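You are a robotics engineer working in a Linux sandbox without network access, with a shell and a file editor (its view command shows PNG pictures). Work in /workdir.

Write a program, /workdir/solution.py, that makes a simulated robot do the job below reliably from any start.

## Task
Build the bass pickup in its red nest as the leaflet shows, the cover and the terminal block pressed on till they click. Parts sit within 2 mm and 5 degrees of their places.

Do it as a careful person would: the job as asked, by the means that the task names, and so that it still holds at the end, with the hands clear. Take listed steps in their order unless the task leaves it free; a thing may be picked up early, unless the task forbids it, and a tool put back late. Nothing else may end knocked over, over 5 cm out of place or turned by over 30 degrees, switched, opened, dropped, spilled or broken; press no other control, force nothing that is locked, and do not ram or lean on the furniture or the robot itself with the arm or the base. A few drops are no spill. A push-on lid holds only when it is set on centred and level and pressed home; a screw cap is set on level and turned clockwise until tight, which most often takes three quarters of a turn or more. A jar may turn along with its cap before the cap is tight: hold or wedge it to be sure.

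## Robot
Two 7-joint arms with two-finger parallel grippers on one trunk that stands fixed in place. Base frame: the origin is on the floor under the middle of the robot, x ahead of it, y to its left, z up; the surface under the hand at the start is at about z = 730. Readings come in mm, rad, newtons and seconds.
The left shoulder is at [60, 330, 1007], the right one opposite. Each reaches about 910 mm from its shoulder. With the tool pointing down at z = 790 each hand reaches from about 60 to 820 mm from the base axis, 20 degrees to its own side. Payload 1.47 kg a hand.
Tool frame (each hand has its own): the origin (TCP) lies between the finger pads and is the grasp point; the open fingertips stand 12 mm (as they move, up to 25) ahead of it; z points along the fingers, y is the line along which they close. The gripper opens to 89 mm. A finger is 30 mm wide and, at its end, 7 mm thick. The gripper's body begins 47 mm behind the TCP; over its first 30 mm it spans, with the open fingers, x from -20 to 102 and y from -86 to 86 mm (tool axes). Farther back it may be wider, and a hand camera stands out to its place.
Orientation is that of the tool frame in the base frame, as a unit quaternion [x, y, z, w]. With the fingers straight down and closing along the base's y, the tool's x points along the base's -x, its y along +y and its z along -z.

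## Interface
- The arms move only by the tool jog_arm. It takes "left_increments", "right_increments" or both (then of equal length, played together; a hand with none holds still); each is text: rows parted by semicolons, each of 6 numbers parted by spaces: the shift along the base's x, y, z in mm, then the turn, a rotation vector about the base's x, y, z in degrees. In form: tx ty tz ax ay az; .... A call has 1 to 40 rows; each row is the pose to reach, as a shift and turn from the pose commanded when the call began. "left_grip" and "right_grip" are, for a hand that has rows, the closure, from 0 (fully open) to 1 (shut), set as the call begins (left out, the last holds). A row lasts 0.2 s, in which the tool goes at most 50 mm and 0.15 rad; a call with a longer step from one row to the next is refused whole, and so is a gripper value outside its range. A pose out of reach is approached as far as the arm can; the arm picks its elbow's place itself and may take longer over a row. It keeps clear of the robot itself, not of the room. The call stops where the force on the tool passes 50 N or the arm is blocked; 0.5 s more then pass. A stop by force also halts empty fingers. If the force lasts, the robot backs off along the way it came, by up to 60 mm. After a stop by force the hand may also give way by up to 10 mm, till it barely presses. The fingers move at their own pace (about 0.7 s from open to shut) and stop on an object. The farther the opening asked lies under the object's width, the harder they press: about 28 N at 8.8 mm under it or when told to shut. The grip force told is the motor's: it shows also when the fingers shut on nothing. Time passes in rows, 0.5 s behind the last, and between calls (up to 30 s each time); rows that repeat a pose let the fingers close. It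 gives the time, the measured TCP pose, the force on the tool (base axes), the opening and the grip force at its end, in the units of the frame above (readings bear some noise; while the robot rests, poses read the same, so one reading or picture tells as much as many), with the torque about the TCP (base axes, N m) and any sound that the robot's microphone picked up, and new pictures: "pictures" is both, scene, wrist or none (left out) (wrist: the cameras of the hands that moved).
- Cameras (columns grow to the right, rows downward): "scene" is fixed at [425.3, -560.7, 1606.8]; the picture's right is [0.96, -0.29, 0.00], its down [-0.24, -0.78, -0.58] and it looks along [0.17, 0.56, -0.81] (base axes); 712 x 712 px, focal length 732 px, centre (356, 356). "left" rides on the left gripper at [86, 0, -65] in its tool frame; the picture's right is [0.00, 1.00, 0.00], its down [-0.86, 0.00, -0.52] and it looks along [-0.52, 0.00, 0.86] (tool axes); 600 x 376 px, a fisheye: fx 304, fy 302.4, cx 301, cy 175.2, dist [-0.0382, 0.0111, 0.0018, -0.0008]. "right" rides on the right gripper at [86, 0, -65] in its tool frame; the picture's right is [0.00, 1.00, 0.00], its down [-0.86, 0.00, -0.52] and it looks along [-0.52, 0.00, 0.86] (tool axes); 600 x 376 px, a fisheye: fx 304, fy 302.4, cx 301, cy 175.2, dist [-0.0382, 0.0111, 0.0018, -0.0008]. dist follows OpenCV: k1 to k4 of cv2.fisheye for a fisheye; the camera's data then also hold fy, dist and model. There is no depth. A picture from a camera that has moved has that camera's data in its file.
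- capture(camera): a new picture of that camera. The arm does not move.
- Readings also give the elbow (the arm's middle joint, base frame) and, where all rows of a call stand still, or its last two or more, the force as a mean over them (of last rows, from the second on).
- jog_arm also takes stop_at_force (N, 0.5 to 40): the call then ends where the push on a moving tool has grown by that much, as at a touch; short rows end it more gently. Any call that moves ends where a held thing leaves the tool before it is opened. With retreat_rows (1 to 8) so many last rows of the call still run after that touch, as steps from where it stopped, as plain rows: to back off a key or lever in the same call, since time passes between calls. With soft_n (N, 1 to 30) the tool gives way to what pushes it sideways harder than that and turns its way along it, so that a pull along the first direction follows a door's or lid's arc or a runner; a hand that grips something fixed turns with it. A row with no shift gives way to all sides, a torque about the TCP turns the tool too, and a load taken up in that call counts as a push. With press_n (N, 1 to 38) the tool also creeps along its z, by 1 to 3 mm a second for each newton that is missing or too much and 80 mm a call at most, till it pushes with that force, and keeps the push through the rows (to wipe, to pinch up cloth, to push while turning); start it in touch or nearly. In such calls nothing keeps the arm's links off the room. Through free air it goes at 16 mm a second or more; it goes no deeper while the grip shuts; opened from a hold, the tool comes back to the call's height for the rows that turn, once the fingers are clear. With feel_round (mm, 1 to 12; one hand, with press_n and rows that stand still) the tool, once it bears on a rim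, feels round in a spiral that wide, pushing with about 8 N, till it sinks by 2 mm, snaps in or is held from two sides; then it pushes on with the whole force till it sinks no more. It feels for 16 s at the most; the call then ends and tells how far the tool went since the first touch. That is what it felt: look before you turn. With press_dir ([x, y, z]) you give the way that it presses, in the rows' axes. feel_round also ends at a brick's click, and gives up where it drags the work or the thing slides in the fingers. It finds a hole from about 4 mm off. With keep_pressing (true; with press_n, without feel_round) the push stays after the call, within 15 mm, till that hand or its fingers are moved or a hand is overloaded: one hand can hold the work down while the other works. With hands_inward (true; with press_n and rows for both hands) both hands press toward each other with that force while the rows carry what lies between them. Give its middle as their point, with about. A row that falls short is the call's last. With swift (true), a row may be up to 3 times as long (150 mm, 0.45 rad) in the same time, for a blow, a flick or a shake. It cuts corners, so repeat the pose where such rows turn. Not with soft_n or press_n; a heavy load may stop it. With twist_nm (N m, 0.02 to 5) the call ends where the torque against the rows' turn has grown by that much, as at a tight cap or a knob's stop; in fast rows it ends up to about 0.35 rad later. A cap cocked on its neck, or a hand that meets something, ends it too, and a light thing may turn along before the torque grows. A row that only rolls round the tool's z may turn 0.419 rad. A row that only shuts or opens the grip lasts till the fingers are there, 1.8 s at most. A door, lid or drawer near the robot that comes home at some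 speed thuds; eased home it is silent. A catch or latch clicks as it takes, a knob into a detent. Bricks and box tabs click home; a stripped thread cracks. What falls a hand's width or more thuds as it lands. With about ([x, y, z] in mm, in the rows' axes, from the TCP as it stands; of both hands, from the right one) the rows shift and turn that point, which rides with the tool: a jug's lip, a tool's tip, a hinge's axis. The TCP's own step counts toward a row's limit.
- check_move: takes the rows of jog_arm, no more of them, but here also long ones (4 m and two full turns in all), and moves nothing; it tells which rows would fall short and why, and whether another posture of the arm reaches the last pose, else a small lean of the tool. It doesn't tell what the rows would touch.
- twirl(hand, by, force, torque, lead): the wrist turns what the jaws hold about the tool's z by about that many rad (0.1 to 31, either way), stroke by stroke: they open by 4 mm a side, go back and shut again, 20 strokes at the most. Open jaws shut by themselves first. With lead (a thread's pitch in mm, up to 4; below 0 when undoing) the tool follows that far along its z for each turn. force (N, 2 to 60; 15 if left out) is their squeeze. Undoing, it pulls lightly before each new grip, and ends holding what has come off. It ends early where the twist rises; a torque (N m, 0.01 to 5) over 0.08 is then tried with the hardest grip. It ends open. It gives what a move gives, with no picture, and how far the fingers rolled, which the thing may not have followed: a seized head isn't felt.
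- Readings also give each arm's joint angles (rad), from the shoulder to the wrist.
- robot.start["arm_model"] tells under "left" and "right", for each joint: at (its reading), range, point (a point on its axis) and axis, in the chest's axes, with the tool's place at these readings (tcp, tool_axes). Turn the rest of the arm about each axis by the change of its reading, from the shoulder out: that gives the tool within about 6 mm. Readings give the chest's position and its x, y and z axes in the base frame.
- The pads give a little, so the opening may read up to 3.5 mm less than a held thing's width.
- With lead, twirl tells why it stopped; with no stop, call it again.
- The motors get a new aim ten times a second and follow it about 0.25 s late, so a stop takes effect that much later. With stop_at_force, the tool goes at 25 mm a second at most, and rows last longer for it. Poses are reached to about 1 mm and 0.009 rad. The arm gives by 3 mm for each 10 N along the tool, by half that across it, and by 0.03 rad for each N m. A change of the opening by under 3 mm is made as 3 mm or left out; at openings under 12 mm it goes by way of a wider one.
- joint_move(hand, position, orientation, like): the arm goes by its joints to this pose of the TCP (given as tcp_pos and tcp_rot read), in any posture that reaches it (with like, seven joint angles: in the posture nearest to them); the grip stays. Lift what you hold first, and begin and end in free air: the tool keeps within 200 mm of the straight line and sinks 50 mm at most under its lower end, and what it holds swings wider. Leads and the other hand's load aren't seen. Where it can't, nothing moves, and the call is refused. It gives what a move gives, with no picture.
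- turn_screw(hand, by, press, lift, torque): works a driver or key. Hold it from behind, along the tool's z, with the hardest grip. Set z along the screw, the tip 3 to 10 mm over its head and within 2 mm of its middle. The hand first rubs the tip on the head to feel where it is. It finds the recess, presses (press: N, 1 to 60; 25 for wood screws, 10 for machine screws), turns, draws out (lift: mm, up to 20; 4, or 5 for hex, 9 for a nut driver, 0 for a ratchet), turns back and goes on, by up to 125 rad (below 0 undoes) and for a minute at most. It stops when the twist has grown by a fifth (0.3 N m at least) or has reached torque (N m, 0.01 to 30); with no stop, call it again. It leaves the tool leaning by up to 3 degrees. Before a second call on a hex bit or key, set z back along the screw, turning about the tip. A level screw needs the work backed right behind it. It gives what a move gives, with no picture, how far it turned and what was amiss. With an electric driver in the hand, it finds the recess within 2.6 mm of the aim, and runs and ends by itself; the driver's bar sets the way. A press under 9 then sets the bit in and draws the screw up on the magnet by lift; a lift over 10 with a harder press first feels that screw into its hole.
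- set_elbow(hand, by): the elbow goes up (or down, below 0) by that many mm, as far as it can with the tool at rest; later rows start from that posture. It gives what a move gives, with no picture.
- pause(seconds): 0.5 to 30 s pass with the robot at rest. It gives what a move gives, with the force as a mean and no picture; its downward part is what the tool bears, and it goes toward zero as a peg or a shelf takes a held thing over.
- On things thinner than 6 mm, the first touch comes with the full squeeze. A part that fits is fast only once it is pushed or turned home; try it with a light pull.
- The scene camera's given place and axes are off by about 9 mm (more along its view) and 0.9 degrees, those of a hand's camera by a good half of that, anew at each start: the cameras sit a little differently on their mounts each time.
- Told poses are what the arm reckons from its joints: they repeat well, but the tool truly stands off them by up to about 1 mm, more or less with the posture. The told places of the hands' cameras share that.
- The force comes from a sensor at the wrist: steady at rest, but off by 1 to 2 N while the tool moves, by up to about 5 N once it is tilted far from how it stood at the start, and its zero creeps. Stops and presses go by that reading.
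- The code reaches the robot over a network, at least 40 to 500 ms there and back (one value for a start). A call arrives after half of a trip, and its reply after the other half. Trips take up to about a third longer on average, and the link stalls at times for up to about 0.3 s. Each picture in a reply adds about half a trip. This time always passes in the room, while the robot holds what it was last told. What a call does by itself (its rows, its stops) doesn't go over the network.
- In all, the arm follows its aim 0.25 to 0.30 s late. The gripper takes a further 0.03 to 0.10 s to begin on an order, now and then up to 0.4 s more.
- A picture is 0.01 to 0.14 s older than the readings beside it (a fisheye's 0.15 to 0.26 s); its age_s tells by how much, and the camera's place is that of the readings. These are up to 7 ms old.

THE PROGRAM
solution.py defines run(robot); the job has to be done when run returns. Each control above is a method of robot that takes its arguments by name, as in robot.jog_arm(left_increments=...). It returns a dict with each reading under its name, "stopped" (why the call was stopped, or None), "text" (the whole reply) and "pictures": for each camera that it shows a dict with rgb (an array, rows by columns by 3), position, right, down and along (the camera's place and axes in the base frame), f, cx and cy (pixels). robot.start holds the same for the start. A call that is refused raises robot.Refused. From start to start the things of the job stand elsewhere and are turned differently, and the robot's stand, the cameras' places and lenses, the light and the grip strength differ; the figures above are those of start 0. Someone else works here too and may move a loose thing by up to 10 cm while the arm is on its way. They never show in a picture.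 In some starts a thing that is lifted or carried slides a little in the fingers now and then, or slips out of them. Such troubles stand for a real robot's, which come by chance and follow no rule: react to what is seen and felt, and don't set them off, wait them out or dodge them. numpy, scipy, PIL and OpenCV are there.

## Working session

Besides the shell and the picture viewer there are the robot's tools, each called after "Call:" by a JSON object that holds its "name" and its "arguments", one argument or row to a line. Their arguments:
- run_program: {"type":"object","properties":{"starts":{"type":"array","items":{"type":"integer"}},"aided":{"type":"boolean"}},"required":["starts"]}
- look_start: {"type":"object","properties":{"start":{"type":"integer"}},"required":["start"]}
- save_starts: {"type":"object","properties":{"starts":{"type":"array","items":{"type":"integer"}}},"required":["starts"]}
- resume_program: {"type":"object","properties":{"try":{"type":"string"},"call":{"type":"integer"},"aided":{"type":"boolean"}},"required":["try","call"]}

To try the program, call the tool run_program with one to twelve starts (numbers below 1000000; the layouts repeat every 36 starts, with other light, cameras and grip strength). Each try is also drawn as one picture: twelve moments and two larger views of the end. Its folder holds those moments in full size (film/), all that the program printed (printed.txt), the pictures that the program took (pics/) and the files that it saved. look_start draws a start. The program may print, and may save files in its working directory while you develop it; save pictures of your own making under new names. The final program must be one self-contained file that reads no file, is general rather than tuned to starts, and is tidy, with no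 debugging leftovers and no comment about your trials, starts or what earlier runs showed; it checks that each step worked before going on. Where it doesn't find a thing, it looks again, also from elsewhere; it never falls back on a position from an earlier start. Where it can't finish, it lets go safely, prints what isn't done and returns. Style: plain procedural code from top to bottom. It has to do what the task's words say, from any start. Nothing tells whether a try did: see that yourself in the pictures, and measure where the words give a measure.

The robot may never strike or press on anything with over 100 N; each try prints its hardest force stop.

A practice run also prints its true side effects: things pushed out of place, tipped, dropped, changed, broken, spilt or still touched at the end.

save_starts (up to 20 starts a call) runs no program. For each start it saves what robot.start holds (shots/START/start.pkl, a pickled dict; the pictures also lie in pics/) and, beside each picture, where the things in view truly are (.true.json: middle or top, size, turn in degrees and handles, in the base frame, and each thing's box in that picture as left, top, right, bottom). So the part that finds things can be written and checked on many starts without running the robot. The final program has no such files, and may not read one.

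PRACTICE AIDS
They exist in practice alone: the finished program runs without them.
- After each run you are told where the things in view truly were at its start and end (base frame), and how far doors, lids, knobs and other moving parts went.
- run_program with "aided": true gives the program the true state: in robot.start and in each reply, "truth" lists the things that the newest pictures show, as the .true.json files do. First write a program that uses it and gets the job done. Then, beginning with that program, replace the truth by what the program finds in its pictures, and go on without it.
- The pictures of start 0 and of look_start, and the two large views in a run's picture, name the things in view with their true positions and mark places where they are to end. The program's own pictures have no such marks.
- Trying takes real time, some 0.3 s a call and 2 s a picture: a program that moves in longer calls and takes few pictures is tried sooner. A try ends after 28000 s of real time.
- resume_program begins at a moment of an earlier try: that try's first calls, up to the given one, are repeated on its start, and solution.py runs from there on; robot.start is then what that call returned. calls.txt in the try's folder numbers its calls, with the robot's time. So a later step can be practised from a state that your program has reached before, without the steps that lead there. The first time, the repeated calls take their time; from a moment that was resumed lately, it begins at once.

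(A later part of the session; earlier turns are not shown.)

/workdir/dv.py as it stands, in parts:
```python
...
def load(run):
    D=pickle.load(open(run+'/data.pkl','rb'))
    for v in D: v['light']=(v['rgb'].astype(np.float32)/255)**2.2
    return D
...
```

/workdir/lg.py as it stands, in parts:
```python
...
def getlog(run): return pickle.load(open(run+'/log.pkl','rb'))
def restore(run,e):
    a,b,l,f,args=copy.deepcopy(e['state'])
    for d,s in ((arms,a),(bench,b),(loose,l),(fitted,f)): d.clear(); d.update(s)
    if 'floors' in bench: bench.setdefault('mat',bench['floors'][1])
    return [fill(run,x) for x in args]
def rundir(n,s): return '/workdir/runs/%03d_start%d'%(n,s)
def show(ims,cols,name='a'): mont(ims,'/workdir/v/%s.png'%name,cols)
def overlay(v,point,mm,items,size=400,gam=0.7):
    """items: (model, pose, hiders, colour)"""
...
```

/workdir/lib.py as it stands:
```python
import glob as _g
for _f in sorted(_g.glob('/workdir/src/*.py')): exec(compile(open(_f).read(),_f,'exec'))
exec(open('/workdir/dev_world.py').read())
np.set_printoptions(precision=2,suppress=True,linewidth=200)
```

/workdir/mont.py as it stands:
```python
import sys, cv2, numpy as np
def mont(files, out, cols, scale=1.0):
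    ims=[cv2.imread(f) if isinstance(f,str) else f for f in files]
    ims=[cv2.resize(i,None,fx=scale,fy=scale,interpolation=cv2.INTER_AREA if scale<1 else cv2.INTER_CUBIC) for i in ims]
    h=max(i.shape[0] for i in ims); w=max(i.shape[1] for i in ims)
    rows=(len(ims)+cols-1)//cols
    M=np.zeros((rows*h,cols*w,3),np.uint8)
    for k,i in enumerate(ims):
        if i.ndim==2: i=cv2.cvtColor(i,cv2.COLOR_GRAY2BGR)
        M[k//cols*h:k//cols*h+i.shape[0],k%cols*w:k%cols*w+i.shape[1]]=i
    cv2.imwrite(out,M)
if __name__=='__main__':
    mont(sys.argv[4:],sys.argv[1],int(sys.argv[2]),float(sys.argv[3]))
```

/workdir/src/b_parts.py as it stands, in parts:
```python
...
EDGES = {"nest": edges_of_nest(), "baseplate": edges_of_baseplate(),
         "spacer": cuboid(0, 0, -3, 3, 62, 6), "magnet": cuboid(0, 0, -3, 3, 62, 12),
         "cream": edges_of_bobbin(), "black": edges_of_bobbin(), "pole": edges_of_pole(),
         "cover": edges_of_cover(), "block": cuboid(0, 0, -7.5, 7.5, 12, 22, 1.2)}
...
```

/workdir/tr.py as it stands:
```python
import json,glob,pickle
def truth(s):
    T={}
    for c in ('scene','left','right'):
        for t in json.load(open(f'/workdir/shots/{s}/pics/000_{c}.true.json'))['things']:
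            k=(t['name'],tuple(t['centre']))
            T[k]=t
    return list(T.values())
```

```bash
cd /workdir; cat src/f_work.py
```

```text
# ---------------------------------------------------------------- looking about

def look_at(point, distance, sights=(Z,), hands=HANDS, yaw=None):
    """A view of a point, or None if no camera can be brought to it."""
    hand, pose = viewpoint(hands, np.asarray(point, float), distance, sights, yaw)
    return travel(hand, pose, FULL_OPEN, look=True)["view"] if hand else None


def survey_bench():
    """Look over the whole bench, calibrate both hand cameras on the nest, and find the parts."""
    views = []
    for x, height in ((620, 1045), (560, 1090)):
        views += [travel(hand, survey_pose(hand, x, y, height), FULL_OPEN, look=True)["view"]
                  for hand, ys in (("left", (270, 130, -10)), ("right", (-290, -140, 10))) for y in ys]
        for hand in HANDS:
            arms[hand]["tint"] = mat_tint([view for view in views if view["hand"] == hand])
        rough = rough_nest(views)
        if rough is not None:
            break
    else:
        return False
    bench["nest"] = rough
    map_bench(views)
    nests = {}
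    for hand in HANDS:
        views += filter(None, [look_at(rough[:3, 3], 200, hands=[hand], yaw=yaw) for yaw in (160 * SIDE[hand], 0)])
        nests[hand] = calibrate(hand, [view for view in views if view["hand"] == hand], rough)
    bench["nest"] = frame(np.mean([nest[:3, 3] for nest, _ in nests.values()], 0),
                          max(nests.values(), key=lambda result: result[1])[0][:3, :3])
    for hand in HANDS:
        arms[hand]["offset"] = bench["nest"][:3, 3] - nests[hand][0][:3, 3]
    map_bench(views)
    map_parts(views)
    return True


def search_bench():
    """Find the loose parts anew, from lower down and from other places than at first."""
    places = [(x, y * side, TABLE) for side in (1, -1) for x, y in ((520, 0), (520, 200), (560, 400), (780, 330), (740, 110))]
    map_parts([view for view in (look_at(place, 250) for place in places) if view])


def search_near(kind, place):
    """Look for a part that has fallen or been moved near a place. Returns whether it was found.

    Whatever resembles it from above is then measured from both its flanks."""
    tried = []
    for sight in (Z, Z + 0.5 * Y, Z - 0.5 * Y):
        view = look_at((*place[:2], TABLE + MAT_HEIGHT), 260, [sight])
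        found = candidates([view], kind, around(frame(place), 190), 9 if kind == "pole" else 4, on_nest=True) if view else []
        found = [pose for score, pose in found if score > 0.3 and is_new(kind, pose)
                 and all(np.linalg.norm((pose - other)[:2, 3]) > 14 for other in tried)]
        for rough in found[:2]:
            flanks = [look_at(rough[:3, 3], 165, [Z + side * 0.65 * rough[:3, 1]]) for side in (1, -1)]
            merit, pose = judge([view, *filter(None, flanks)], kind, rough, fallen=True)
            if merit > 0.5 and is_new(kind, pose):
                loose[kind].insert(0, pose)
                return True
            tried.append(rough)
    return False


def forget(kind, pose):
    loose[kind] = others(kind, pose)


def update(view, kind, pose):
    """Bring a loose part up to date with a view. Returns its new pose, or None if it had to be sought."""
    seen = examine(view, kind, pose) if view else None
    forget(kind, pose)
    if seen is None or np.linalg.norm((seen - pose)[:3, 3]) > 12:
        if not search_near(kind, (pose if seen is None else seen)[:3, 3]) and seen is not None:
            loose[kind].insert(0, seen)
        return None
    loose[kind].insert(0, seen)
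    map_poles([view], around(seen, 90), 0.72)
    return seen


def lookout(move):
    """A pose short of a grasp from which the hand's camera sees the part, or None."""
    tilt = np.degrees(np.arcsin(move["take"][2, 0]))
    for part in (1, 0.5, 0):
        pose = move["take"] @ shift(z=20) @ turn(Y, part * (np.clip(tilt, 0, 35) - tilt)) @ shift(z=-65)
        if strain(move["hand"], pose) < np.inf and lift_needed(pose[None], hand_boxes(12, look_opening(move)), obstacles())[0] < -5:
            return pose
    return None


def look_opening(move):
    return min(move["opening"] + 35, FULL_OPEN)


def reach_for(name):
    """Bring a hand over a loose part. Returns the pose and the move that a fresh look bears out.

    The pose is None if no such part is found, the move if no hand can grasp it."""
    kind = kind_of(name)
    for look in range(6):
        if not loose[kind]:
            break
        poses = [pose for pose in loose[kind] if over_nest(pose[:3, 3])] or loose[kind]
        planned = ((pose, plan(name, pose)) for pose in poses)
        pose, move = next((pair for pair in planned if pair[1]), (poses[0], None))
        if kind == "block" and roll_of(pose) % 180:
            pose = update(look_at(pose[:3, 3], 135, [Z + s * 0.85 * pose[:3, 2] for s in (1, -1)]), kind, pose)
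            if pose is None:
                continue
            move = plan(name, pose)
        stand = lookout(move) if move else None
        view = (look_at(pose[:3, 3], 165) if stand is None
                else travel(move["hand"], stand, look_opening(move), look=True)["view"])
        seen = update(view, kind, pose)
        if seen is not None and np.linalg.norm((seen - pose)[:3, 3]) < 4:
            fresh = plan(name, seen)
            if (look > 1 or stand is None or fresh["hand"] == view["hand"]) if fresh else move is None:
                return seen, fresh
    return None, None


# ---------------------------------------------------------------- handling

def lower(hand, goal, force, slow=4.0, up=Z):
    """Go down to a goal, slowly at the end, and stop at a touch."""
    start, near = aim(hand), raised(goal, slow, up)
    if (start - near)[:3, 3] @ up > 1:
        frames = between(start, near, 5) + between(near, goal, 1.2)
    else:
        frames = between(start, goal, 1.2)
    return jog(hand, frames + [goal], stop_at_force=force)


def rise(hand, height, opening=None, look=False):
    """Go straight up, gently at first."""
    steps = [step for step in (1.5, 4, 9, 18, 32) if step < height] + [height]
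    return jog(hand, [raised(aim(hand), step) for step in steps], opening, look)


def set_opening(hand, opening):
    return jog(hand, [aim(hand)], opening)


def is_held(move):
    return -4.5 < arms[move["hand"]]["width"] - move["width"] < 3


def feel_top(hand, kind, pose, goal):
    """Touch a bar's top with a fingertip. Returns the grasp, mended for the height felt, or None if nothing is there."""
    probe = goal @ shift(y=3.8)
    top = raised(probe, lift_needed(probe[None], hand_boxes(0, 0), moved(pose, SOLIDS[kind]))[0])
    travel(hand, raised(top, 18), 0)
    touched = lower(hand, raised(top, -10), 1.5, 21)["stopped"]
    mended = raised(goal, (tool(hand) - top)[2, 3])
    jog(hand, between(aim(hand), raised(aim(hand), 6), 3))
    return mended if touched else None


def take(kind, pose, move):
    """Grasp a part and lift it. Returns its pose in the tool's frame, or None if it isn't held."""
    hand, goal, up = move["hand"], move["take"], move["up"]
    if kind in BARS:
        goal = feel_top(hand, kind, pose, goal)
    else:
        travel(hand, raised(goal, 22, up), move["opening"])
    if goal is not None:
        jog(hand, [raised(goal, (aim(hand) - goal)[:3, 3] @ up, up)], move["opening"])
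        set_opening(hand, move["opening"])
        touched = lower(hand, goal, 3, up=up)["stopped"]
        if np.linalg.norm((tool(hand) - goal)[:3, 3]) < 2 + may_fall_short(kind):
            if touched:
                rise(hand, max(fingertip(move["width"]) - fingertip(move["opening"]) - 0.8, 0.3))
            set_opening(hand, 0)
            if is_held(move):
                held = inverse(tool(hand)) @ goal @ inverse(move["grasp"])
                held[1, 3] = 0
                forget(kind, pose)
                rise(hand, 18)
                return held
            set_opening(hand, move["opening"])
    session["failed"].append(move["take"])
    rise(hand, 32)
    return None


def drag(kind, pose):
    """Slide a part that can't be grasped into the clear, with the fingertips on its top. Returns where it may be now."""
    planned = plan_drag(kind, pose)
    if planned is None:
        return pose[:3, 3]
    hand, press, way = planned
    travel(hand, raised(press, 25), 0)
    lower(hand, raised(press, -4), 2, 12)
    jog(hand, between(aim(hand), frame(way) @ aim(hand), 2.1), press_n=4, press_dir=[0, 0, -1])
    rise(hand, 32)
    session["failed"].append(press)
    return pose[:3, 3] + way


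def bring(kind, move, held, goal, height):
    """Carry a held part to that height over a goal. Returns a view there, or None if the part was lost."""
    reply = travel(move["hand"], raised(goal @ inverse(held), height), load=moved(held, SOLIDS[kind], 2), look=True)
    return reply["view"] if is_held(move) else None


def let_go(move, opening):
    set_opening(move["hand"], opening)
    rise(move["hand"], 20)


def set_down(kind, move, held, goal):
    """Stand a held part on the bench for another grasp. Returns whether it got there."""
    hand = move["hand"]
    view = bring(kind, move, held, goal, 22)
    if view is None:
        return False
    held, _ = sight_held(view, kind, held)
    jog(hand, between(aim(hand), raised(goal @ inverse(held), 12), 10))
    lower(hand, raised(goal @ inverse(held), -4), 2.5, 8)
    pose, roll = tool(hand) @ held, roll_of(goal)
    if abs(goal[2, 1]) > 0.6:
        set_opening(hand, snug_opening(move["width"]))
        jog(hand, between(aim(hand), aim(hand) @ shift(z=-20), 4))
    let_go(move, move["width"] + 12)
    rise(hand, 25)
    level = goal[2, 3] - half_height(kind, goal) + half_height(kind, turn(Y, roll))
    loose[kind].insert(0, shift(*pose[:2, 3], level) @ turn(Z, heading(pose[:3, 1]) - 90) @ turn(Y, roll))
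    return True


def line_up(name, move, grasped, view):
    """Bring a held part exactly over its seat, just clear of what guides it.

    Returns the tool frame that would seat it, or None if it was lost."""
    kind, hand = kind_of(name), move["hand"]
    for look in range(4):
        held, _ = sight_held(view, kind, grasped)
        part = view_tool(view) @ held
        seats = sight_seat(view, name, moved(part, SOLIDS[kind], 0.7)) @ spins_of(kind)
        seat = max(seats, key=lambda pose: np.sum(pose[:3, :3] * part[:3, :3]))
        errors = carry(part, corners_of(kind)) - carry(raised(seat, ENTRY[kind] + 3), corners_of(kind))
        done = look == 3 or np.linalg.norm(errors, axis=1).max() < 2
        over = raised(seat @ inverse(held), ENTRY[kind] + 3)
        view = jog(hand, between(aim(hand), over, 4), look=not done)["view"]
        if not is_held(move):
            return None
        if done:
            return seat @ inverse(held)


def feel_in(name, move, goal):
    """Lower a part that is lined up, and feel for its seat if it meets a rim. Returns whether it went in."""
    kind, hand = kind_of(name), move["hand"]
    clicks = session["clicks"]

    def is_in():
        error = (tool(hand) - goal)[:3, 3]
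        deep = error[2] < move["drop"] + SURELY_IN.get(kind, 1.2) and np.hypot(*error[:2]) < 4.5
        return (deep and is_held(move)) or session["clicks"] > clicks

    lower(hand, raised(goal, move["drop"] - 1.5), 3, ENTRY[kind] + 6)
    for width in (3, 5):
        if not is_held(move) or (is_in() and (kind in SURELY_IN or width > 3)):
            break
        jog(hand, [aim(hand)] * 2, press_n=FEEL_FORCE.get(kind, 4), feel_round=width, press_dir=[0, 0, -1])
    return is_in()


def insert(name, move, held, origin):
    """Put a held part in its seat, or else back on the mat. Returns "in", "back" or "lost".

    The first time that a part doesn't show in the fingers as it was grasped, it goes back at once."""
    kind, hand = kind_of(name), move["hand"]
    view = bring(kind, move, held, move["goal"], ENTRY[kind] + 10)
    askew = view and name not in session["askew"] and sight_held(view, kind, held)[1] < 0.6 * USUAL_SHARE[kind]
    session["askew"] += [name] if askew else []
    for _ in range(0 if askew else 2):
        goal = line_up(name, move, held, view) if view else None
        if goal is None:
            return "lost"
        if feel_in(name, move, goal):
            let_go(move, snug_opening(move["width"]))
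            return "in"
        if not is_held(move):
            return "lost"
        view = rise(hand, goal[2, 3] + ENTRY[kind] + 6 - aim(hand)[2, 3], look=True)["view"]
    return "back" if set_down(kind, move, held, plan_aside(name, move, held, origin)) else "lost"


def press_home(name):
    """Press on a part with the fingertips till it clicks. Returns whether it did."""
    kind, clicks = kind_of(name), session["clicks"]
    opening, spins = (37, (0, 180)) if kind == "cover" else (0, (90, 270))
    top = seat_of(name) @ shift(z=SIZE[kind][2] / 2)
    poses = np.array([top @ turn(Z, spin) @ turn(Y, tilt) @ DOWN @ shift(15 * np.sign(tilt), 0, -fingertip(opening))
                      for tilt in (0, 10, 20) for spin in spins])
    blocked = lift_needed(raised(poses, 1), hand_boxes(opening, opening), obstacles()) > 0
    costs = np.array([take_cost(hand, poses) + 50 * blocked + np.repeat([0, 3, 6], 2) for hand in HANDS])
    h, p = np.unravel_index(costs.argmin(), costs.shape)
    hand, goal = HANDS[h], poses[p]
    view = travel(hand, raised(goal, 18), opening, look=True)["view"]
    goal = sight_seat(view, name, moved(seat_of(name), SOLIDS[kind], 1.0)) @ inverse(seat_of(name)) @ goal
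    jog(hand, between(aim(hand), raised(goal, 12), 4))
    lower(hand, raised(goal, -1), 3, 8)
    for force in (22, 37):
        if session["clicks"] == clicks:
            jog(hand, [aim(hand)] * 8, press_n=force, press_dir=[0, 0, -1])
    rise(hand, 20)
    return session["clicks"] > clicks


def is_seated(kind, offset, share):
    """Whether a sighting shows a part in its seat. A bar, or a part that should have clicked, gets less room."""
    errors = carry(offset, corners_of(kind)) - corners_of(kind)
    return (share > 0.5 * USUAL_SHARE[kind] and np.abs(errors[:, :2]).max() < 1.8
            and errors[:, 2].max() < (1.2 if kind in CLICKING + BARS else 2.0 + 0.01 * SIZE[kind][0]))


def check(name):
    """Look at a part that has been let go. Note it as fitted if it sits in its seat, else as loose."""
    kind, seat, hands = kind_of(name), seat_of(name), [session["hand"]]
    views = [rise(session["hand"], 18, FULL_OPEN, look=True)["view"]]
    if kind in BARS:
        views += filter(None, [look_at(seat[:3, 3], 125, [Z + side * 0.8 * seat[:3, 1] for side in (1, -1)], hands)])
    sightings = [sight_fitted(views, name)]
    if not is_seated(kind, *sightings[0]):
        other_side = 2 * Z - unit((camera(views[-1]) - seat)[:3, 3] * (1, 1, 0))
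        view = look_at(seat[:3, 3], 135, [other_side], hands)
        sightings += [sight_fitted(views * (kind in BARS) + [view], name)] if view else []
    if is_seated(kind, *sightings[-1]):
        offset = sightings[-1][0]
        fitted[name] = (SEATS[name] @ shift(*np.clip(offset[:2, 3], -0.8, 0.8))
                        @ turn(Z, np.clip(heading(offset[:3, 0]), -1, 1)))
        return True
    offset, share = max(sightings, key=lambda sighting: sighting[1])
    if share > 0.6 * USUAL_SHARE[kind]:
        loose[kind].insert(0, seat @ offset)
    else:
        search_near(kind, seat[:3, 3])
    return False


def install(name):
    """Fit one part. Returns whether it is in."""
    kind, searches, misses = kind_of(name), 0, 0
    for _ in range(10):
        pose, move = reach_for(name)
        if pose is None:
            searches += 1
            if searches > 2:
                return False
            if not search_near(kind, bench["nest"][:3, 3]):
                search_bench()
            continue
        if move is None or misses == 2:
            place, misses = drag(kind, pose), 0
            forget(kind, pose)
            search_near(kind, place)
            continue
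        held, clicks = take(kind, pose, move), session["clicks"]
        if held is None:
            misses += 1
            forget(kind, pose)
            search_near(kind, pose[:3, 3])
            continue
        if move["seat"]:
            outcome = insert(name, move, held, pose)
        else:
            outcome = "back" if set_down(kind, move, held, move["goal"]) else "lost"
        if outcome == "lost":
            place = tool(move["hand"])[:3, 3]
            set_opening(move["hand"], snug_opening(move["width"]))
            search_near(kind, place)
        elif outcome == "in":
            if kind in CLICKING and (session["clicks"] > clicks or press_home(name)):
                fitted[name] = SEATS[name]
                return True
            if check(name):
                return True
    return False


def stand_clear(hand):
    """Put down whatever a hand still holds, and take the hand away from the work."""
    if arms[hand]["squeeze"] > 8 and arms[hand]["width"] > 2:
        lower(hand, raised(aim(hand), TABLE - aim(hand)[2, 3]), 3)
        set_opening(hand, arms[hand]["width"] + 8)
        rise(hand, 32)
    park(hand)


def run(robot):
    try:
        get_ready(robot)
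        if survey_bench():
            for name in SEATS:
                if not install(name):
                    break
    except (robot.Refused, RuntimeError) as trouble:
        print("Had to stop:", trouble)
    if "hand" in session:
        stand_clear(session["hand"])
    missing = [name for name in SEATS if name not in fitted]
    print("Not done: " + ", ".join(missing) if missing else "The pickup is built.")
```

```bash
cd /workdir; cat dbg.py; echo ------; cat drops.py; echo -----; cat dp1.py; echo -----; cat miss.py; echo ----; cat summ.py; echo ----; cat lg.py; echo ---; cat lg2.py; ls runs | tail -30
```

```text
# ---- development logging
import pickle, copy, time as _time, traceback
np.set_printoptions(precision=2, suppress=True, linewidth=220)
LOG = []; ST = {'t': 0, 'n': 0, 'truth': None, 'call': 0, 'out': None, 'flags': []}
def _six(P): return np.r_[P[:3, 3], turn_between(frame(), P)]
def _p(*a):
    if ST['out'] is None: ST['out'] = open('log.txt', 'w')
    print('%6.1f c%d' % (ST['t'], ST['call']), *a, flush=True, file=ST['out'])
_note = note
def note(reply):
    V = _note(reply)
    for h in arms: arms[h]['force'] = np.array(reply[h + '_force'])
    ST['t'] = reply.get('time_s', 0)
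    if reply is not session['robot'].start: ST['call'] += 1
    if reply.get('truth'): ST['truth'] = reply['truth']
    extra = {k[-28:]: reply[k] for k in reply if any(w in k for w in ('sound', 'heard', 'reach', 'micro', 'first touch'))}
    stop = str(reply.get('stopped') or '').split(': ', 1)[-1].split(';')[0].replace('the force on the tool changed by as much as was asked', '')
    if stop or extra:
        h = session.get('hand'); _p('   !', stop[:110], str(extra)[:200] if extra else '', 'F', arms[h]['force'] if h else '', 'w', arms[h]['width'] if h else '')
    for v in V.values(): v['id'] = ST['call']; v['truth'] = reply.get('truth'); v['time'] = ST['t']; v['sum'] = int(v['rgb'].sum())
    ST['reply'] = reply
    if 'left_elbow' in reply and reply['left_elbow'][1] > ST.get('elbow', (0,))[0]: ST['elbow'] = (reply['left_elbow'][1], ST['call'])
    return V
def _slim(a):
    if isinstance(a, dict) and 'rgb' in a: return {k: a[k] for k in a if k not in ('rgb', 'light', 'colours')}
    if isinstance(a, (list, tuple)) and a and isinstance(a[0], dict): return [_slim(x) for x in a]
    return a
def _wrap(fn, show=None, keeping=False):
    if fn not in globals(): return
    f = globals()[fn]
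    def g(*a, **k):
        keep = keeping is True or (keeping and k.get(keeping))
        if keep: state = copy.deepcopy((arms, {k: v for k, v in bench.items() if k != 'bare'}, loose, fitted, [_slim(x) for x in a]))
        r = f(*a, **k)
        if keep: LOG.append({'fn': fn, 'state': state, 'result': r, 't': ST['t'], 'call': ST['call'], 'hand': session.get('hand')})
        if fn == 'map_parts': LOG[-1]['bare'] = bench['bare'].astype(np.uint8); LOG[-1]['loose'] = copy.deepcopy(loose); LOG[-1]['racks'] = copy.deepcopy(bench['racks'])
        if show:
            try: s = show(r, *a, **({} if fn != 'judge' else k))
            except Exception as e: s = 'show failed %r' % e
            if s: _p(fn, s)
        return r
    globals()[fn] = g
def _tilt(P): return np.degrees(np.arcsin(P[2, 0]))
_wrap('calibrate', lambda r, h, *a: '%s %s %.2f %s' % (h, _six(r[0]), r[1], _six(inverse(MOUNT) @ arms[h]['mount'])))
_wrap('map_parts', lambda r, *a: ' '.join('%s:%s' % (k, ','.join(str(p[:3, 3].round().astype(int)) + ('L' if roll_of(p) else '') for p in v)) for k, v in loose.items()), True)
_wrap('examine', lambda r, v, k, g: '%s #%d ' % (k, v['id']) + ('NONE' if r is None else '%s d%s lean %.0f' % (r[:3, 3], (r - g)[:3, 3], lean(r[:3, 2]))), True)
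_wrap('plan', lambda r, n, p: '' if r else '%s NONE at %s' % (n, _six(p)), True)
_wrap('take', lambda r, k, p, m: '%s %s tilt %.0f cost %.1f drop %.1f open %.0f seat %s w %.1f %s' % (k, m['hand'], _tilt(m['take']), m['cost'], m['drop'], m['opening'], m['seat'], arms[m['hand']]['width'], 'FAILED' if r is None else ''), True)
def _sh(r, v, k, held, *a):
    ST['part'] = view_tool(v) @ r[0]
    return '%s #%d %s %.2f' % (k, v['id'], _six(inverse(held) @ r[0]), r[1])
_wrap('sight_held', _sh, True)
def _ss(r, v, n, hid):
    s = '   d%s' % _six(inverse(seat_of(n)) @ r)
    if ST.get('part') is not None:
        q = max(r @ spins_of(kind_of(n)), key=lambda p: np.sum(p[:3, :3] * ST['part'][:3, :3])); s += ' err %s' % _six(inverse(q) @ ST['part']); ST['part'] = None
    return s
_wrap('sight_seat', _ss, True)
_wrap('sight_fitted', lambda r, v, n: '%s #%d %s %.2f' % (n, v[-1]['id'], _six(r[0]), r[1]), True)
_wrap('lower', lambda r, h, g, *a: '%s left %s F %s' % ('touch' if r['stopped'] else 'free', (tool(h) - g)[:3, 3], arms[h]['force']))
_wrap('set_opening', lambda r, h, o: 'shut to %.1f' % arms[h]['width'] if o == 0 else '')
_wrap('feel_top', lambda r, h, k, p, g: 'NONE' if r is None else '%.1f' % (r - g)[2, 3])
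_wrap('feel_in', lambda r, n, m, g: '%s %s %s drop %.1f' % (n, r, (tool(m['hand']) - g)[:3, 3], m['drop']))
_wrap('press_home', lambda r, n: '%s %s' % (n, r))
_wrap('insert', lambda r, n, *a: '' if r == 'in' else '%s %s' % (n, r))
_wrap('set_down', lambda r, k, *a: '%s %s' % (k, r))
_wrap('install', lambda r, n: '%s %s ==========' % (n, r))
_wrap('search_near', lambda r, k, *a: '%s %s %s' % (k, r, _six(loose[k][0]) if r else ''))
_wrap('check', lambda r, n: '' if r else n + ' NOT SEATED')
_wrap('judge', lambda r, v, k, *a, **kw: ('%s %s %.2f' % (k, _six(r[1]), r[0])) if kw.get('fallen') else '', 'fallen')
_wrap('candidates', None, True)
_wrap('plan_drag', lambda r, k, p: '%s at %s: %s' % (k, _six(p), r and (r[0], _six(r[1]), r[2])), True)
_run = run
def run(robot):
    t0 = _time.process_time()
    try: _run(robot)
    except Exception:
        _p(traceback.format_exc()); print('CRASH', traceback.format_exc()[-80:])
    _p('cpu %.0f' % (_time.process_time() - t0), 'elbow', ST.get('elbow'), 'nest', bench['nest'][:3, 3] if 'nest' in bench else None)
    try:
        r = robot.capture(camera='scene'); LOG.append({'fn': 'end', 'truth': r.get('truth'), 'nest': bench.get('nest')})
    except Exception as e: _p('capture', e)
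    pickle.dump(LOG, open('log.pkl', 'wb'))
------


# ---- development only: let parts fall on purpose to exercise the recovery
DROPS = {'todo': None}
_travel0, _install0 = travel, install
def install(name):
    if DROPS['todo'] is None:
        DROPS['rng'] = np.random.default_rng(int(abs(bench['nest'][:3, 3].sum()) * 1e4) % 100000)
    DROPS['todo'] = DROP_PLAN.get(name, 0)
    if name == STOP_AT: raise RuntimeError('test ends')
    return _install0(name)
def travel(hand, goal, opening=None, load=(), look=False):
    if not load or not DROPS['todo'] or np.linalg.norm(goal[:2, 3] - bench['nest'][:2, 3]) > 80:
        return _travel0(hand, goal, opening, load, look)
    DROPS['todo'] -= 1
    width = arms[hand]['width']
    rows = safe_route(hand, goal, hand_boxes(width, width) + list(load))
    far = [np.linalg.norm(r[:2, 3] - goal[:2, 3]) for r in rows]
    at = DROPS['rng'].uniform(0, 120)
    k = max(1, next(i for i, d in enumerate(far) if d <= at))
    jog(hand, rows[:k])
    here = aim(hand); share = DROPS['rng'].uniform(0, 1)
    mid = frame(here[:3, 3] + share * (rows[k][:3, 3] - here[:3, 3]), here[:3, :3]) if k < len(rows) else here
    jog(hand, [mid] + between(mid, rows[min(k + 1, len(rows) - 1)], 30)[:3], width + 10)
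    _p('DROP at %s' % tool(hand)[:3, 3])
    jog(hand, between(aim(hand), raised(aim(hand), 12), 6))
    reply = jog(hand, [aim(hand)] * 2, 0)
    reply['view'] = None
    return reply
-----
DROP_PLAN = {'baseplate': 1, 'spacer 1': 1, 'spacer 2': 1, 'magnet': 1, 'cream bobbin': 1, 'black bobbin': 1}
STOP_AT = 'pole 1'
-----


# ---- development only: let bars go badly on purpose, and take both flank views
MISS = {'rng': None, 'left': {}}
_feel_in1, _check1, _install1 = feel_in, check, install
def install(name):
    if name == 'cream bobbin': raise RuntimeError('test ends')
    return _install1(name)
def feel_in(name, move, goal):
    if MISS['rng'] is None: MISS['rng'] = np.random.default_rng(int(abs(bench['nest'][:3, 3].sum()) * 1e4) % 100000)
    rng, hand = MISS['rng'], move['hand']
    if kind_of(name) not in BARS or MISS['left'].setdefault(name, 1) == 0: return _feel_in1(name, move, goal)
    MISS['left'][name] -= 1
    seat = seat_of(name); s = rng.choice([-1, 1]); how = rng.choice(['side', 'along', 'roll', 'yaw'], p=[0.25, 0.25, 0.35, 0.15])
    off = {'side': shift(0, s * rng.uniform(1.2, 2.5), 0), 'along': shift(s * rng.uniform(1.5, 7), 0, 0),
           'roll': turn(X, s * (rng.uniform(25, 45) if name != 'magnet' else 14)), 'yaw': turn(Z, s * rng.uniform(2, 5))}[how]
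    bad = seat @ off @ inverse(seat) @ goal
    if strain(hand, bad) == np.inf: bad = seat @ inverse(off) @ inverse(seat) @ goal
    jog(hand, between(aim(hand), raised(aim(hand), 8), 4)); jog(hand, between(aim(hand), raised(bad, 12), 4))
    lower(hand, raised(bad, -2), 2.5, 9)
    _p('note', how, _six(off))
    if how == 'roll':
        set_opening(hand, 14 if name != 'magnet' else 20); jog(hand, between(aim(hand), aim(hand) @ shift(z=-10), 3)); jog(hand, between(aim(hand), raised(goal, 10), 4))
    return True
----
# one line per part from the logs
import sys,re,glob
for d in sys.argv[1:]:
    print('==',d); line=''
    for l in open(d+'/log.txt'):
        t=l[:7].strip(); b=l[7:].strip(); b=b.split(' ',1)[1].strip() if ' ' in b else b
        f=lambda s:[float(x) for x in re.findall(r'-?\d+\.?\d*',s)]
        br=re.findall(r'\[([^\]]*)\]',b)
        if b.startswith('take'):
            w=b.split(); line+=' T(%s t%s c%s%s%s)'%(w[2][0],w[4],w[6],'' if w[12]=='True' else ' stage',' FAIL' if 'FAILED' in b else '')
        elif b.startswith('examine'): line+=' xNONE' if 'NONE' in b else ' x' if max(map(abs,f(br[1])))<4 else ' xMOVED'
        elif b.startswith('sight_held'): v=f(br[0]); line+=' h%s'%b.split()[-1][1:]+('(%.1f,%.1f,%.1f)'%(v[0],v[2],v[4]) if max(abs(v[0]),abs(v[2]),abs(v[4]))>1.5 else '')
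        elif b.startswith('feel_top'): line+=' top'+b.split()[1]
        elif b.startswith('set_opening'): line+=' w'+b.split()[-1]
        elif b.startswith('lower'): line+=' v%s%.1f'%('T' if 'touch' in b else '',f(br[0])[2])
        elif b.startswith('!'):
            if 'first touch' in b: line+=' feel[%s]%s'%(br[0].replace(' ',''),'' if 'sank' in b else '?'+b[1:30].split('{')[0].strip())
            elif 'heard' not in b: line+=' !'+b[1:60].split(' F ')[0].strip()+'!'
            if 'heard' in b: line+=' HEARD-'+re.search(r"heard': '([^']*)",b).group(1)
        elif b.startswith('feel_in'): v=f(br[0]); line+=' %s(%.1f,%.1f,%.1f/%s)'%('in' if 'True' in b else 'NOTIN',*v,b.split()[-1])
        elif b.startswith('sight_fitted'): v=f(br[0]); line+=' fit(%.1f,%.1f,%.1f;%.1f,%.1f)%s'%(*v[:5],b.split()[-1][1:])
        elif b.startswith('install'): print(t.split('.')[0],b[8:-11].replace(' True','').replace(' bobbin',''),':',line); line=''
        elif b.startswith('plan'): line+=' noplan' if not line.endswith('noplan') else ''
        elif b.split()[:1] and b.split()[0] in('search_near','set_down','press_home','insert','check','map_parts','plan_drag','DROP','note','put'): line+=' '+(b[:40] if b[0]!='m' else 'MAP')
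        elif 'Error' in l or b.startswith('cpu'): print(l.strip()[:200])
----
# replay helpers for logged runs
exec(open('/workdir/dv.py').read())
import json,copy
_idx={}
def pic_file(run,v):
    if run not in _idx:
        _idx[run]=[(f[:-5]+'.png',json.load(open(f))) for f in sorted(glob.glob(run+'/pics/*.json')) if 'true' not in f and 'scene' not in f]
    p=(v['told']@MOUNT)[:3,3]
    c=[(np.linalg.norm(np.array(j['position'])-p),f) for f,j in _idx[run] if v['hand'] in f.split('/')[-1]]
    if 'sum' in v:
        for _,f in sorted(c)[:12]:
            if int(cv2.imread(f).sum())==v['sum']: return f
    return min(c)[1]
def fill(run,v):
    if isinstance(v,dict) and 'told' in v and 'fx' in v:
        v=dict(v); v['rgb']=cv2.imread(pic_file(run,v))[...,::-1].copy(); v['light']=(v['rgb'].astype(np.float32)/255)**2.2
        return v
    if isinstance(v,list) and v and isinstance(v[0],dict): return [fill(run,x) for x in v]
    return v
def getlog(run): return pickle.load(open(run+'/log.pkl','rb'))
def restore(run,e):
    a,b,l,f,args=copy.deepcopy(e['state'])
    for d,s in ((arms,a),(bench,b),(loose,l),(fitted,f)): d.clear(); d.update(s)
    if 'floors' in bench: bench.setdefault('mat',bench['floors'][1])
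    return [fill(run,x) for x in args]
def rundir(n,s): return '/workdir/runs/%03d_start%d'%(n,s)
def show(ims,cols,name='a'): mont(ims,'/workdir/v/%s.png'%name,cols)
def overlay(v,point,mm,items,size=400,gam=0.7):
    """items: (model, pose, hiders, colour)"""
    C=camera(v); back=inverse(C); p=carry(back,point); uv=to_pixels(v,p); s=size/(2*mm*304/np.linalg.norm(p))
    im=crop(v,point,mm,size,gam,C)
    for model,pose,hid,col in items:
        P=back@pose
        m=model if hid is None else visible_edges(v,model,P,moved(back@view_tool(v),finger_shadows(v['width']))+moved(back,hid))
        if not len(m): continue
        for q in (uv-to_pixels(v,edge_places(m,P)[0]))*s+size/2:
            if np.abs(q).max()<3000: cv2.circle(im,(int(q[0]*8),int(q[1]*8)),9,col,-1,cv2.LINE_AA,3)
    return im
---
exec(open('/workdir/lg.py').read())
def cases():
    out=[]
    for d in sorted(glob.glob('runs/0[12][0-9]_*')):
        if int(d[5:8])<16 or not glob.glob(d+'/log.pkl'): continue
        for i,e in enumerate(getlog(d)):
            if e['fn']=='candidates' and len(e['state'][4][0])==2 and len(e['state'][4])==4 and e['state'][4][2]!=WORK: out.append((d,i,e))
    return out
def truths(views,kind):
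    T={}
    for v in views:
        for t in v['truth'] or []:
            if truth_kind(t)==kind: T[tuple(t['centre'])]=t
    return list(T.values())
import os
def bar_cases():
    out=[]
    for d in sorted(glob.glob('/workdir/runs/01[3-8]_*')):
        if not glob.glob(d+'/log.pkl'): continue
        last=None
        for e in getlog(d):
            if e['fn']=='take': last=e
            if e['fn']=='sight_held':
                if last is not None and e['state'][4][1] in('spacer','magnet'): out.append((d,e))
                last=None
    return out
def ends_of(k):
    m=EDGES[k]; return m[(np.abs(m[:,0])>30.9)&(np.abs(m[:,4])>0.9)]
def end_shares(v,k,P):
    r=[]
    for s in (1,-1):
        m=ends_of(k); m=m[(m[:,0]*s*(inverse(view_tool(v))@P)[0,0]>0)]
        m=np.vstack([m,m,m])
        r.append(fit([v],m,P,[0.01]*6,(1.5,))[1])
    return r
016_start153
016_start154
016_start155
016_start156
016_start157
016_start159
016_start160
016_start161
016_start162
017_start182
017_start187
017_start201
017_start208
017_start212
018_start216
018_start217
018_start219
018_start220
018_start222
019_start146
019_start151
019_start222
020_start230
020_start233
020_start237
020_start243
021_start230
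021_start233
021_start237
021_start243
```

```bash
cd /workdir; python3 summ.py runs/021_start230 runs/021_start243 | cut -c1-2600; python3 t57.py 021 2>&1 | tail -30; cat t57.py
```

```text
== runs/021_start230
96 baseplate :  MAP x v0.2 w54.1 T(l t-0 c0.3) h.53 h.53 h.52 vT2.0 feel[-0.2,0.3,0.4]? in(-0.1,0.3,0.5/0.0) fit(0.2,-0.1,0.2;-0.2,-0.7).55
836 spacer 1 False :  x vT9.9 top-0.1 v-0.0 w5.6 T(l t-0 c0.3) h.50 h.50 h.47 vT4.8 note side [0.   1.73 0.   0.   0.   0.   fit(0.2,-1.0,0.7;45.1,-0.8).49 fit(0.3,0.2,-1.5;44.8,1.4).43 check spacer 1 NOT SEATED x vT9.4 top-0.6 v0.8 w0.0 T(l t-3 c2.3 FAIL) search_near spacer True [673.07  83.   7 noplan x noplan vT7.2 search_near spacer True [674.68  82.65 7 x vT11.7 top1.7 v-0.8 w0.0 T(l t-0 c0.8 FAIL) search_near spacer True [477.   232.74 7 xMOVED search_near spacer True [526.5  255.59 7 noplan x vT10.1 top0.1 v0.3 w5.6 T(l t-0 c0.3) h.32(-5.4,0.0,-0.1) h.50 vT3.9 set_down spacer True insert spacer 1 back x vT9.9 top-0.1 v-0.1 w5.6 T(l t-0 c0.3) h.38(-5.6,0.0,-0.1) h.33(-6.5,-0.0,-0.1) h.31(2.6,-0.1,-0.1) h.33(-4.5,-0.1,-0.1) vT8.2 feel[10.6,4.5,-4.4]? feel[5.6,3.3,-5.3] NOTIN(16.6,6.2,-3.0/0.0) h.49 h.38(-1.6,-0.1,0.0) h.45(-3.3,0.0,-0.0) h.56(-4.5,-0.1,-0.1) vT8.8 feel[10.8,5.5,-6.1] feel[8.8,1.4,-4.5]? NOTIN(19.9,6.7,-4.2/0.0) h.59 vT3.2 set_down spacer True insert spacer 1 back x vT10.0 top0.0 v-0.6 w5.6 T(l t-0 c0.3) h.44(-4.3,-0.1,-0.0) h.36(-7.5,-0.1,-0.1) h.37(2.5,-0.1,-0.1) h.44(-1.6,-0.0,0.0) vT6.4 feel[-0.6,-2.5,-0.2]? feel[2.4,5.2,-0.1]? NOTIN(2.1,3.1,4.8/0.0) h.26(-6.1,-0.0,-0.1) h.52(4.2,0.1,-0.0) h.67 h.53(-2.7,-0.1,-0.1) vT6.6 feel[0.3,-2.9,-0.1]? feel[9.3,-0.6,-2.6]? NOTIN(10.0,-3.8,1.9/0.0) h.66 vT4.2 set_down spacer True insert spacer 1 back x vT9.8 top-0.2 v-0.1 w5.6 T(l t-0 c0.3) h.38(-5.9,-0.1,-0.1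) h.41(4.0,0.1,-0.0) h.70 h.54(-2.9,-0.1,-0.1) vT6.7 feel[0.1,-3.2,-0.1]? feel[-13.4,4.2,-3.0]? NOTIN(-13.0,1.0,2.1/0.0) h.55 h.49(-3.3,-0.1,-0.1) h.57(-5.5,-0.1,-0.0) h.49(4.0,0.0,-0.0) vT7.3 feel[0.1,-3.4,0.0]? feel[11.0,2.3,-4.9]? NOTIN(11.4,-1.9,0.5/0.0) h.63 vT3.9 set_down spacer True insert spacer 1 back x vT10.1 top0.1 v0.1 w5.6 T(l t-0 c0.3) h.37(-6.4,-0.1,-0.1) h.43(2.8,-0.0,-0.1) h.73 h.43(-2.9,-0.1,-0.0) vT7.7 feel[-0.2,-3.6,-0.4]? feel[-10.1,9.0,-2.9]? NOTIN(-10.5,5.2,2.5/0.0) h.55 h.47(-3.1,-0.1,-0.1) h.38(-5.8,-0.1,-0.1) h.46(4.1,-0.0,-0.1) vT7.2 feel[-0.2,-2.9,-0.1]? feel[11.9,0.4,-6.5] NOTIN(12.0,-2.6,-0.9/0.0) h.57 vT3.7 set_down spacer True insert spacer 1 back x vT10.1 top0.1 v-0.4 w5.6 T(l t-0 c0.3) h.37(-5.2,-0.1,-0.1) h.42(3.0,-0.0,-0.1) h.67 vT7.0 feel[2.6,0.3,-0.4]? feel[10.5,-2.6,-5.9] NOTIN(12.7,-2.8,-0.8/0.0) h.58 h.46(-2.3,-0.1,-0.1) h.41(-5.1,-0.1,-0.0) h.57(-7.9,-0.0,-0.1) vT6.5 feel[3.1,0.8,-0.1]? feel[8.9,-0.4,-6.2]? NOTIN(12.6,-0.1,-1.5/0.0) h.59 vT3.6 set_down spacer True insert spacer 1 back
840.2 c265 cpu 27 elbow (567.2, 85) nest [652.61  73.09 762.19]
== runs/021_start243
91 baseplate :  MAP x v0.1 w54.1 T(l t6 c0.3) h.53 h.53 h.53 vT1.1 feel[-0.8,0.1,0.0] in(-0.6,-0.3,-0.2/0.0) fit(0.8,-0.4,0.3;0.1,-0.5).58
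738 spacer 1 False :  x vT10.8 top0.8 v-0.0 w5.6 T(l t-0 c0.9) h.54 h.54 h.53 vT4.2 note side [ 0.   -2.04  0.    0.    0.   fit(1.2,-0.3,2.2;45.1,-0.1).41 fit(0.4,0.8,0.6;44.8,-0.0).47 check spacer 1 NOT SEATED x vT10.6 top0.6 v-0.3 w0.0 T(l t8 c2.0 FAIL) search_near spacer True [673.84 -16.78 7 xNONE search_near spacer True [674.61 -16.85 7 x vT8.3 top-1.7 v-0.2 w62.1 T(r t-0 c2.5 stage) h.30 vT5.5 set_down spacer True x vT9.1 top-0.9 v0.1 w6.5 T(r t-0 c0.3) h.54(-1.7,-0.0,-0.1) h.54(-1.7,-0.0,-0.1) h.56 vT2.9 feel[-1.3,-1.0,0.0] feel[-7.3,2.4,-0.2]? NOTIN(-8.1,1.8,1.0/0.0) h.53 h.56 vT2.6 feel[-3.8,-0.9,0.2]? in(-3.8,-1.1,1.1/0.0) fit(-1.2,-4.3,6.6;0.2,-1.1).49 fit(0.3,-4.3,1.7;-0.2,0.4).66 check spacer 1 NOT SEATED x vT10.3 top0.3 v-0.3 w6.5 T(r t0 c0.3) h.60 h.60 h.62 vT3.6 feel[-0.5,-0.8,0.0] feel[3.6,2.8,0.2]? NOTIN(3.3,2.1,2.0/0.0) h.65 h.60 vT3.9 feel[-0.7,1.0,-0.3] feel[-7.1,2.7,0.3]? NOTIN(-7.1,4.0,2.3/0.0) h.69 vT3.5 set_down spacer True insert spacer 1 back x vT9.2 top-0.8 v0.2 w6.5 T(r t-0 c0.3) h.52 h.52 h.50 vT3.2 feel[-1.1,-1.5,-0.5] in(-0.7,-1.3,1.2/0.0) fit(0.3,0.7,-0.1;44.8,0.1).65 fit(0.4,0.7,-0.0;44.4,0.1).64 check spacer 1 NOT SEATED xNONE search_near spacer True [673.38 -23.13 7 xMOVED xNONE search_near spacer True [674.54 -17.64 7 x vT5.0 top-5.0 v0.2 w62.1 T(r t-0 c1.9 stage) h.24(4.3,0.7,-0.3) vT4.3 set_down spacer True xMOVED x vT9.2 top-0.8 v-0.2 w6.5 T(r t-0 c0.3) h.57 h.57 h.59 vT2.6 feel[-3.0,-2.6,0.3]? feel[2.2,5.3,0.0]? in(-0.7,2.6,1.2/0.0) fit(-2.3,-1.5,1.4;-0.1,-0.2).60 fit(-2.0,-1.6,1.8;-0.3,0.8).62 check spacer 1 NOT SEATED x vT10.3 top0.3 v0.2 w6.5 T(r t1 c0.3) h.52 h.52 h.57 vT3.4 feel[-1.0,-0.8,0.3] feel[-4.3,4.5,0.4]? NOTIN(-5.1,4.4,2.1/0.0) h.49 h.55 vT3.6 feel[-1.4,-0.8,-0.3] feel[0.9,7.4,0.2]? NOTIN(0.2,7.5,2.0/0.0) h.64 vT3.9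 set_down spacer True insert spacer 1 back x vT9.1 top-0.9 v-0.3 w6.5 T(r t-0 c0.3) h.55(1.6,0.1,-0.3) h.55(1.6,0.1,-0.3) h.49 vT2.8 feel[-5.2,4.1,0.6]? feel[2.0,4.8,0.0]? NOTIN(-3.4,9.4,1.8/0.0) h.56(1.6,0.0,-0.3) h.53 vT3.0 feel[-2.0,-6.8,0.3]? feel[-5.2,2.6,0.0]? NOTIN(-6.9,-3.6,1.6/0.0) h.68(1.6,0.2,-0.1) vT3.2 set_down spacer True insert spacer 1 back
742.5 c256 cpu 25 elbow (604.0, 62) nest [652.89 -25.62 761.25]
230 62 spa 1.02 [673  83 767] err [ 0.1  0.  -2.2] lean 26/51
230 70 spa 1.19 [675  83 768] err [ 2.7 -0.4 -1. ] lean 1/48
230 83 spa 0.92 [477 233 742] err [-180.  -132.3   -9.1] lean 31/0
230 87 spa 0.49 [462 235 737] err [-194.8 -129.9  -13.5] lean 22/0
230 89 spa 0.67 [527 256 743] err [-130.5 -109.4   -7.8] lean 0/0
233 60 spa 0.98 [701  83 769] err [ 1.  -0.2  1.2] lean 23/180
233 116 spa 0.96 [667  91 764] err [-0.3  0.6 -0.6] lean 10/180
233 182 mag 1.16 [704  83 769] err [ 0.4  0.4 -1.1] lean 17/16
233 195 mag 0.97 [701  83 768] err [-0.7 -0.2  0.4] lean 21/0
233 203 mag 1.04 [702  83 768] err [ 0.1  0.2 -0.3] lean 21/0
243 63 spa 0.89 [674 -17 771] err [1.8 0.2 2.1] lean 30/50
243 67 spa 0.79 [675 -17 770] err [2.6 0.1 1.2] lean 29/50
243 158 spa 0.83 [673 -23 773] err [ 1.4 -6.1  3.6] lean 28/109
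243 163 spa 1.36 [675 -18 773] err [ 2.5 -0.6  3.5] lean 26/109
exec(open('/workdir/lg2.py').read())
import sys
for d in sorted(sum((glob.glob('/workdir/runs/%s_*'%r) for r in sys.argv[1:]),[])):
    for e in getlog(d):
        if e['fn']=='judge':
            V,k,rough=e['state'][4][:3]; m,P=e['result']; T=truths(V[-1:],k) or truths(V,k)
            t=min(T,key=lambda t:np.linalg.norm(P[:3,3]-t['centre'])) if T else {'centre':[0,0,0],'tilt':-1}
            print(d[-3:],V[-1]['id'],k[:3],'%.2f'%m,P[:3,3].round().astype(int),'err',(P[:3,3]-t['centre']).round(1),'lean %.0f/%d'%(lean(P[:3,2]),t['tilt']))
```

```bash
cd /workdir; ls shots | head -50 | tr '\n' ' '; python3 - <<'E'
import json,glob
f=sorted(glob.glob('/workdir/shots/*/pics/*scene*.true.json'))[0]
j=json.load(open(f))
print(type(j))
L=j if isinstance(j,list) else j.get('things',j)
seen=set()
for t in L:
    if t['name'] in seen: continue
    seen.add(t['name']); print({k:v for k,v in t.items() if k!='box'})
E
cat dv.py | head -60
```

```text
0 1 10 11 12 13 14 15 16 17 18 19 2 20 21 22 23 24 25 26 27 28 29 3 30 31 32 33 34 35 36 37 4 5 6 7 72 73 8 9 <class 'dict'>
{'name': 'pickup baseplate', 'centre': [575.0, 33.0, 750.0], 'size': [126.0, 54.0, 20.0], 'yaw': -71.0, 'tilt': 0, 'foot_top_z': [740.0, 760.0]}
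{'name': 'bar magnet', 'centre': [677.0, 115.0, 751.0], 'size': [62.0, 12.0, 6.0], 'yaw': -90.0, 'tilt': 0, 'foot_top_z': [748.0, 754.0]}
{'name': 'maple spacer', 'centre': [667.0, 215.0, 751.0], 'size': [62.0, 6.0, 6.0], 'yaw': -90.0, 'tilt': 0, 'foot_top_z': [748.0, 754.0]}
{'name': 'black coil bobbin', 'centre': [575.0, 257.0, 746.0], 'size': [95.0, 22.0, 13.0], 'yaw': 57.0, 'tilt': 0, 'foot_top_z': [740.0, 753.0]}
{'name': 'cream coil bobbin', 'centre': [860.0, 243.0, 746.0], 'size': [95.0, 22.0, 13.0], 'yaw': -26.0, 'tilt': 0, 'foot_top_z': [740.0, 753.0]}
{'name': 'pole piece', 'centre': [540.0, -84.0, 751.0], 'size': [9.0, 9.0, 22.0], 'yaw': -145.0, 'tilt': 0, 'foot_top_z': [740.0, 762.0]}
{'name': 'pickup cover', 'centre': [541.0, -313.0, 750.0], 'size': [101.0, 52.0, 19.0], 'yaw': 99.0, 'tilt': 0, 'foot_top_z': [740.0, 759.0]}
{'name': 'terminal block', 'centre': [666.0, -254.0, 746.0], 'size': [12.0, 22.0, 15.0], 'yaw': -23.0, 'tilt': 90, 'foot_top_z': [740.0, 752.0]}
exec(open('/workdir/lib.py').read())
import pickle,glob,time
from mont import mont
RUNS=sorted(glob.glob('/workdir/runs/00[89]_*'))
def load(run):
    D=pickle.load(open(run+'/data.pkl','rb'))
    for v in D: v['light']=(v['rgb'].astype(np.float32)/255)**2.2
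    return D
def crop(v,point,mm,size=200,gam=0.8,cam=None):
    C=v['told']@MOUNT if cam is None else cam; p=carry(inverse(C),point); uv=to_pixels(v,p); s=size/(2*mm*304/np.linalg.norm(p))
    M=np.array([[-1/s,0,uv[0]+size/2/s],[0,-1/s,uv[1]+size/2/s]])
    im=cv2.warpAffine(v['rgb'],M,(size,size),flags=cv2.INTER_CUBIC|cv2.WARP_INVERSE_MAP)
    return ((im/255)**gam*255).astype(np.uint8)[...,::-1].copy()
def setup(D,verbose=True):
    for h in HANDS: arms[h]={'biases':[],'offset':np.zeros(3),'mount':MOUNT,'tint':mat_tint([v for v in D if v['hand']==h and v['tag']=='survey'])}
    N={}; S={}
    n0=rough_nest([v for v in D if v['tag']=='survey'])
    for h in HANDS:
        V=[v for v in D if v['hand']==h and v['tag'] in('survey','nest')]
        N[h],S[h]=calibrate(h,V,n0)
    bench.clear(); loose.clear(); fitted.clear()
    bench['nest']=N['right'].copy(); bench['nest'][:3,3]=(N['right'][:3,3]+N['left'][:3,3])/2
    for h in HANDS: arms[h]['offset']=bench['nest'][:3,3]-N[h][:3,3]
    V=[v for v in D if v['tag'] in('survey','nest')]
    map_bench(V)
    if verbose:
        m=lambda h:np.r_[(inverse(MOUNT)@arms[h]['mount'])[:3,3],turn_between(frame(),inverse(MOUNT)@arms[h]['mount'])]
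        print('nest',bench['nest'][:3,3],'%.2f %.2f'%(heading(N['right'][:3,0]),heading(N['left'][:3,0])),'off',arms['left']['offset'],'share %.2f %.2f'%(S['right'],S['left']),m('right'),m('left'))
    return V
def drawfit(view,model,pose,size=300,hiders=(),pad=10,gam=0.7):
    back=inverse(camera(view)); P=back@pose
    m=visible_edges(view,model,P,moved(back@view_tool(view),finger_shadows(view['width']))+moved(back,hiders))
    if not len(m): return np.zeros((size,size,3),np.uint8)
    uv=to_pixels(view,edge_places(m,P)[0]); lo=uv.min(0)-pad; hi=uv.max(0)+pad; sc=size/(hi-lo).max()
    M=np.array([[-1/sc,0,hi[0]],[0,-1/sc,hi[1]]])
    im=cv2.warpAffine(view['rgb'],M,tuple(((hi-lo)*sc).astype(int)),flags=cv2.INTER_CUBIC|cv2.WARP_INVERSE_MAP)
    im=((im/255)**gam*255).astype(np.uint8)[...,::-1].copy()
    for q in (hi-uv)*sc: cv2.circle(im,(int(q[0]*8),int(q[1]*8)),6,(0,255,255),-1,cv2.LINE_AA,3)
    return im

from tr import truth
def start_truth(run,D):
    T={}
    for t in truth(int(run.split('start')[1])%36)+[t for v in D[:10] for t in v['truth']]: T[(t['name'],tuple(t['centre']))]=t
    return list(T.values())
```

```bash
cd /workdir; cat > t58.py <<'E'
exec(open('/workdir/lg2.py').read())
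d=rundir(21,230); ims=[]
for e in getlog(d):
    if e['fn']=='judge':
        V,k,rough=restore(d,e)[:3]; m,P=e['result']
        if V[-1]['id'] in (70,83,89):
            for v in V: ims.append(overlay(v,P[:3,3],50,[(EDGES[k],P,[],(0,255,255))],300))
show(ims,3)
E
python3 t58.py
```

```text
(no output)
```

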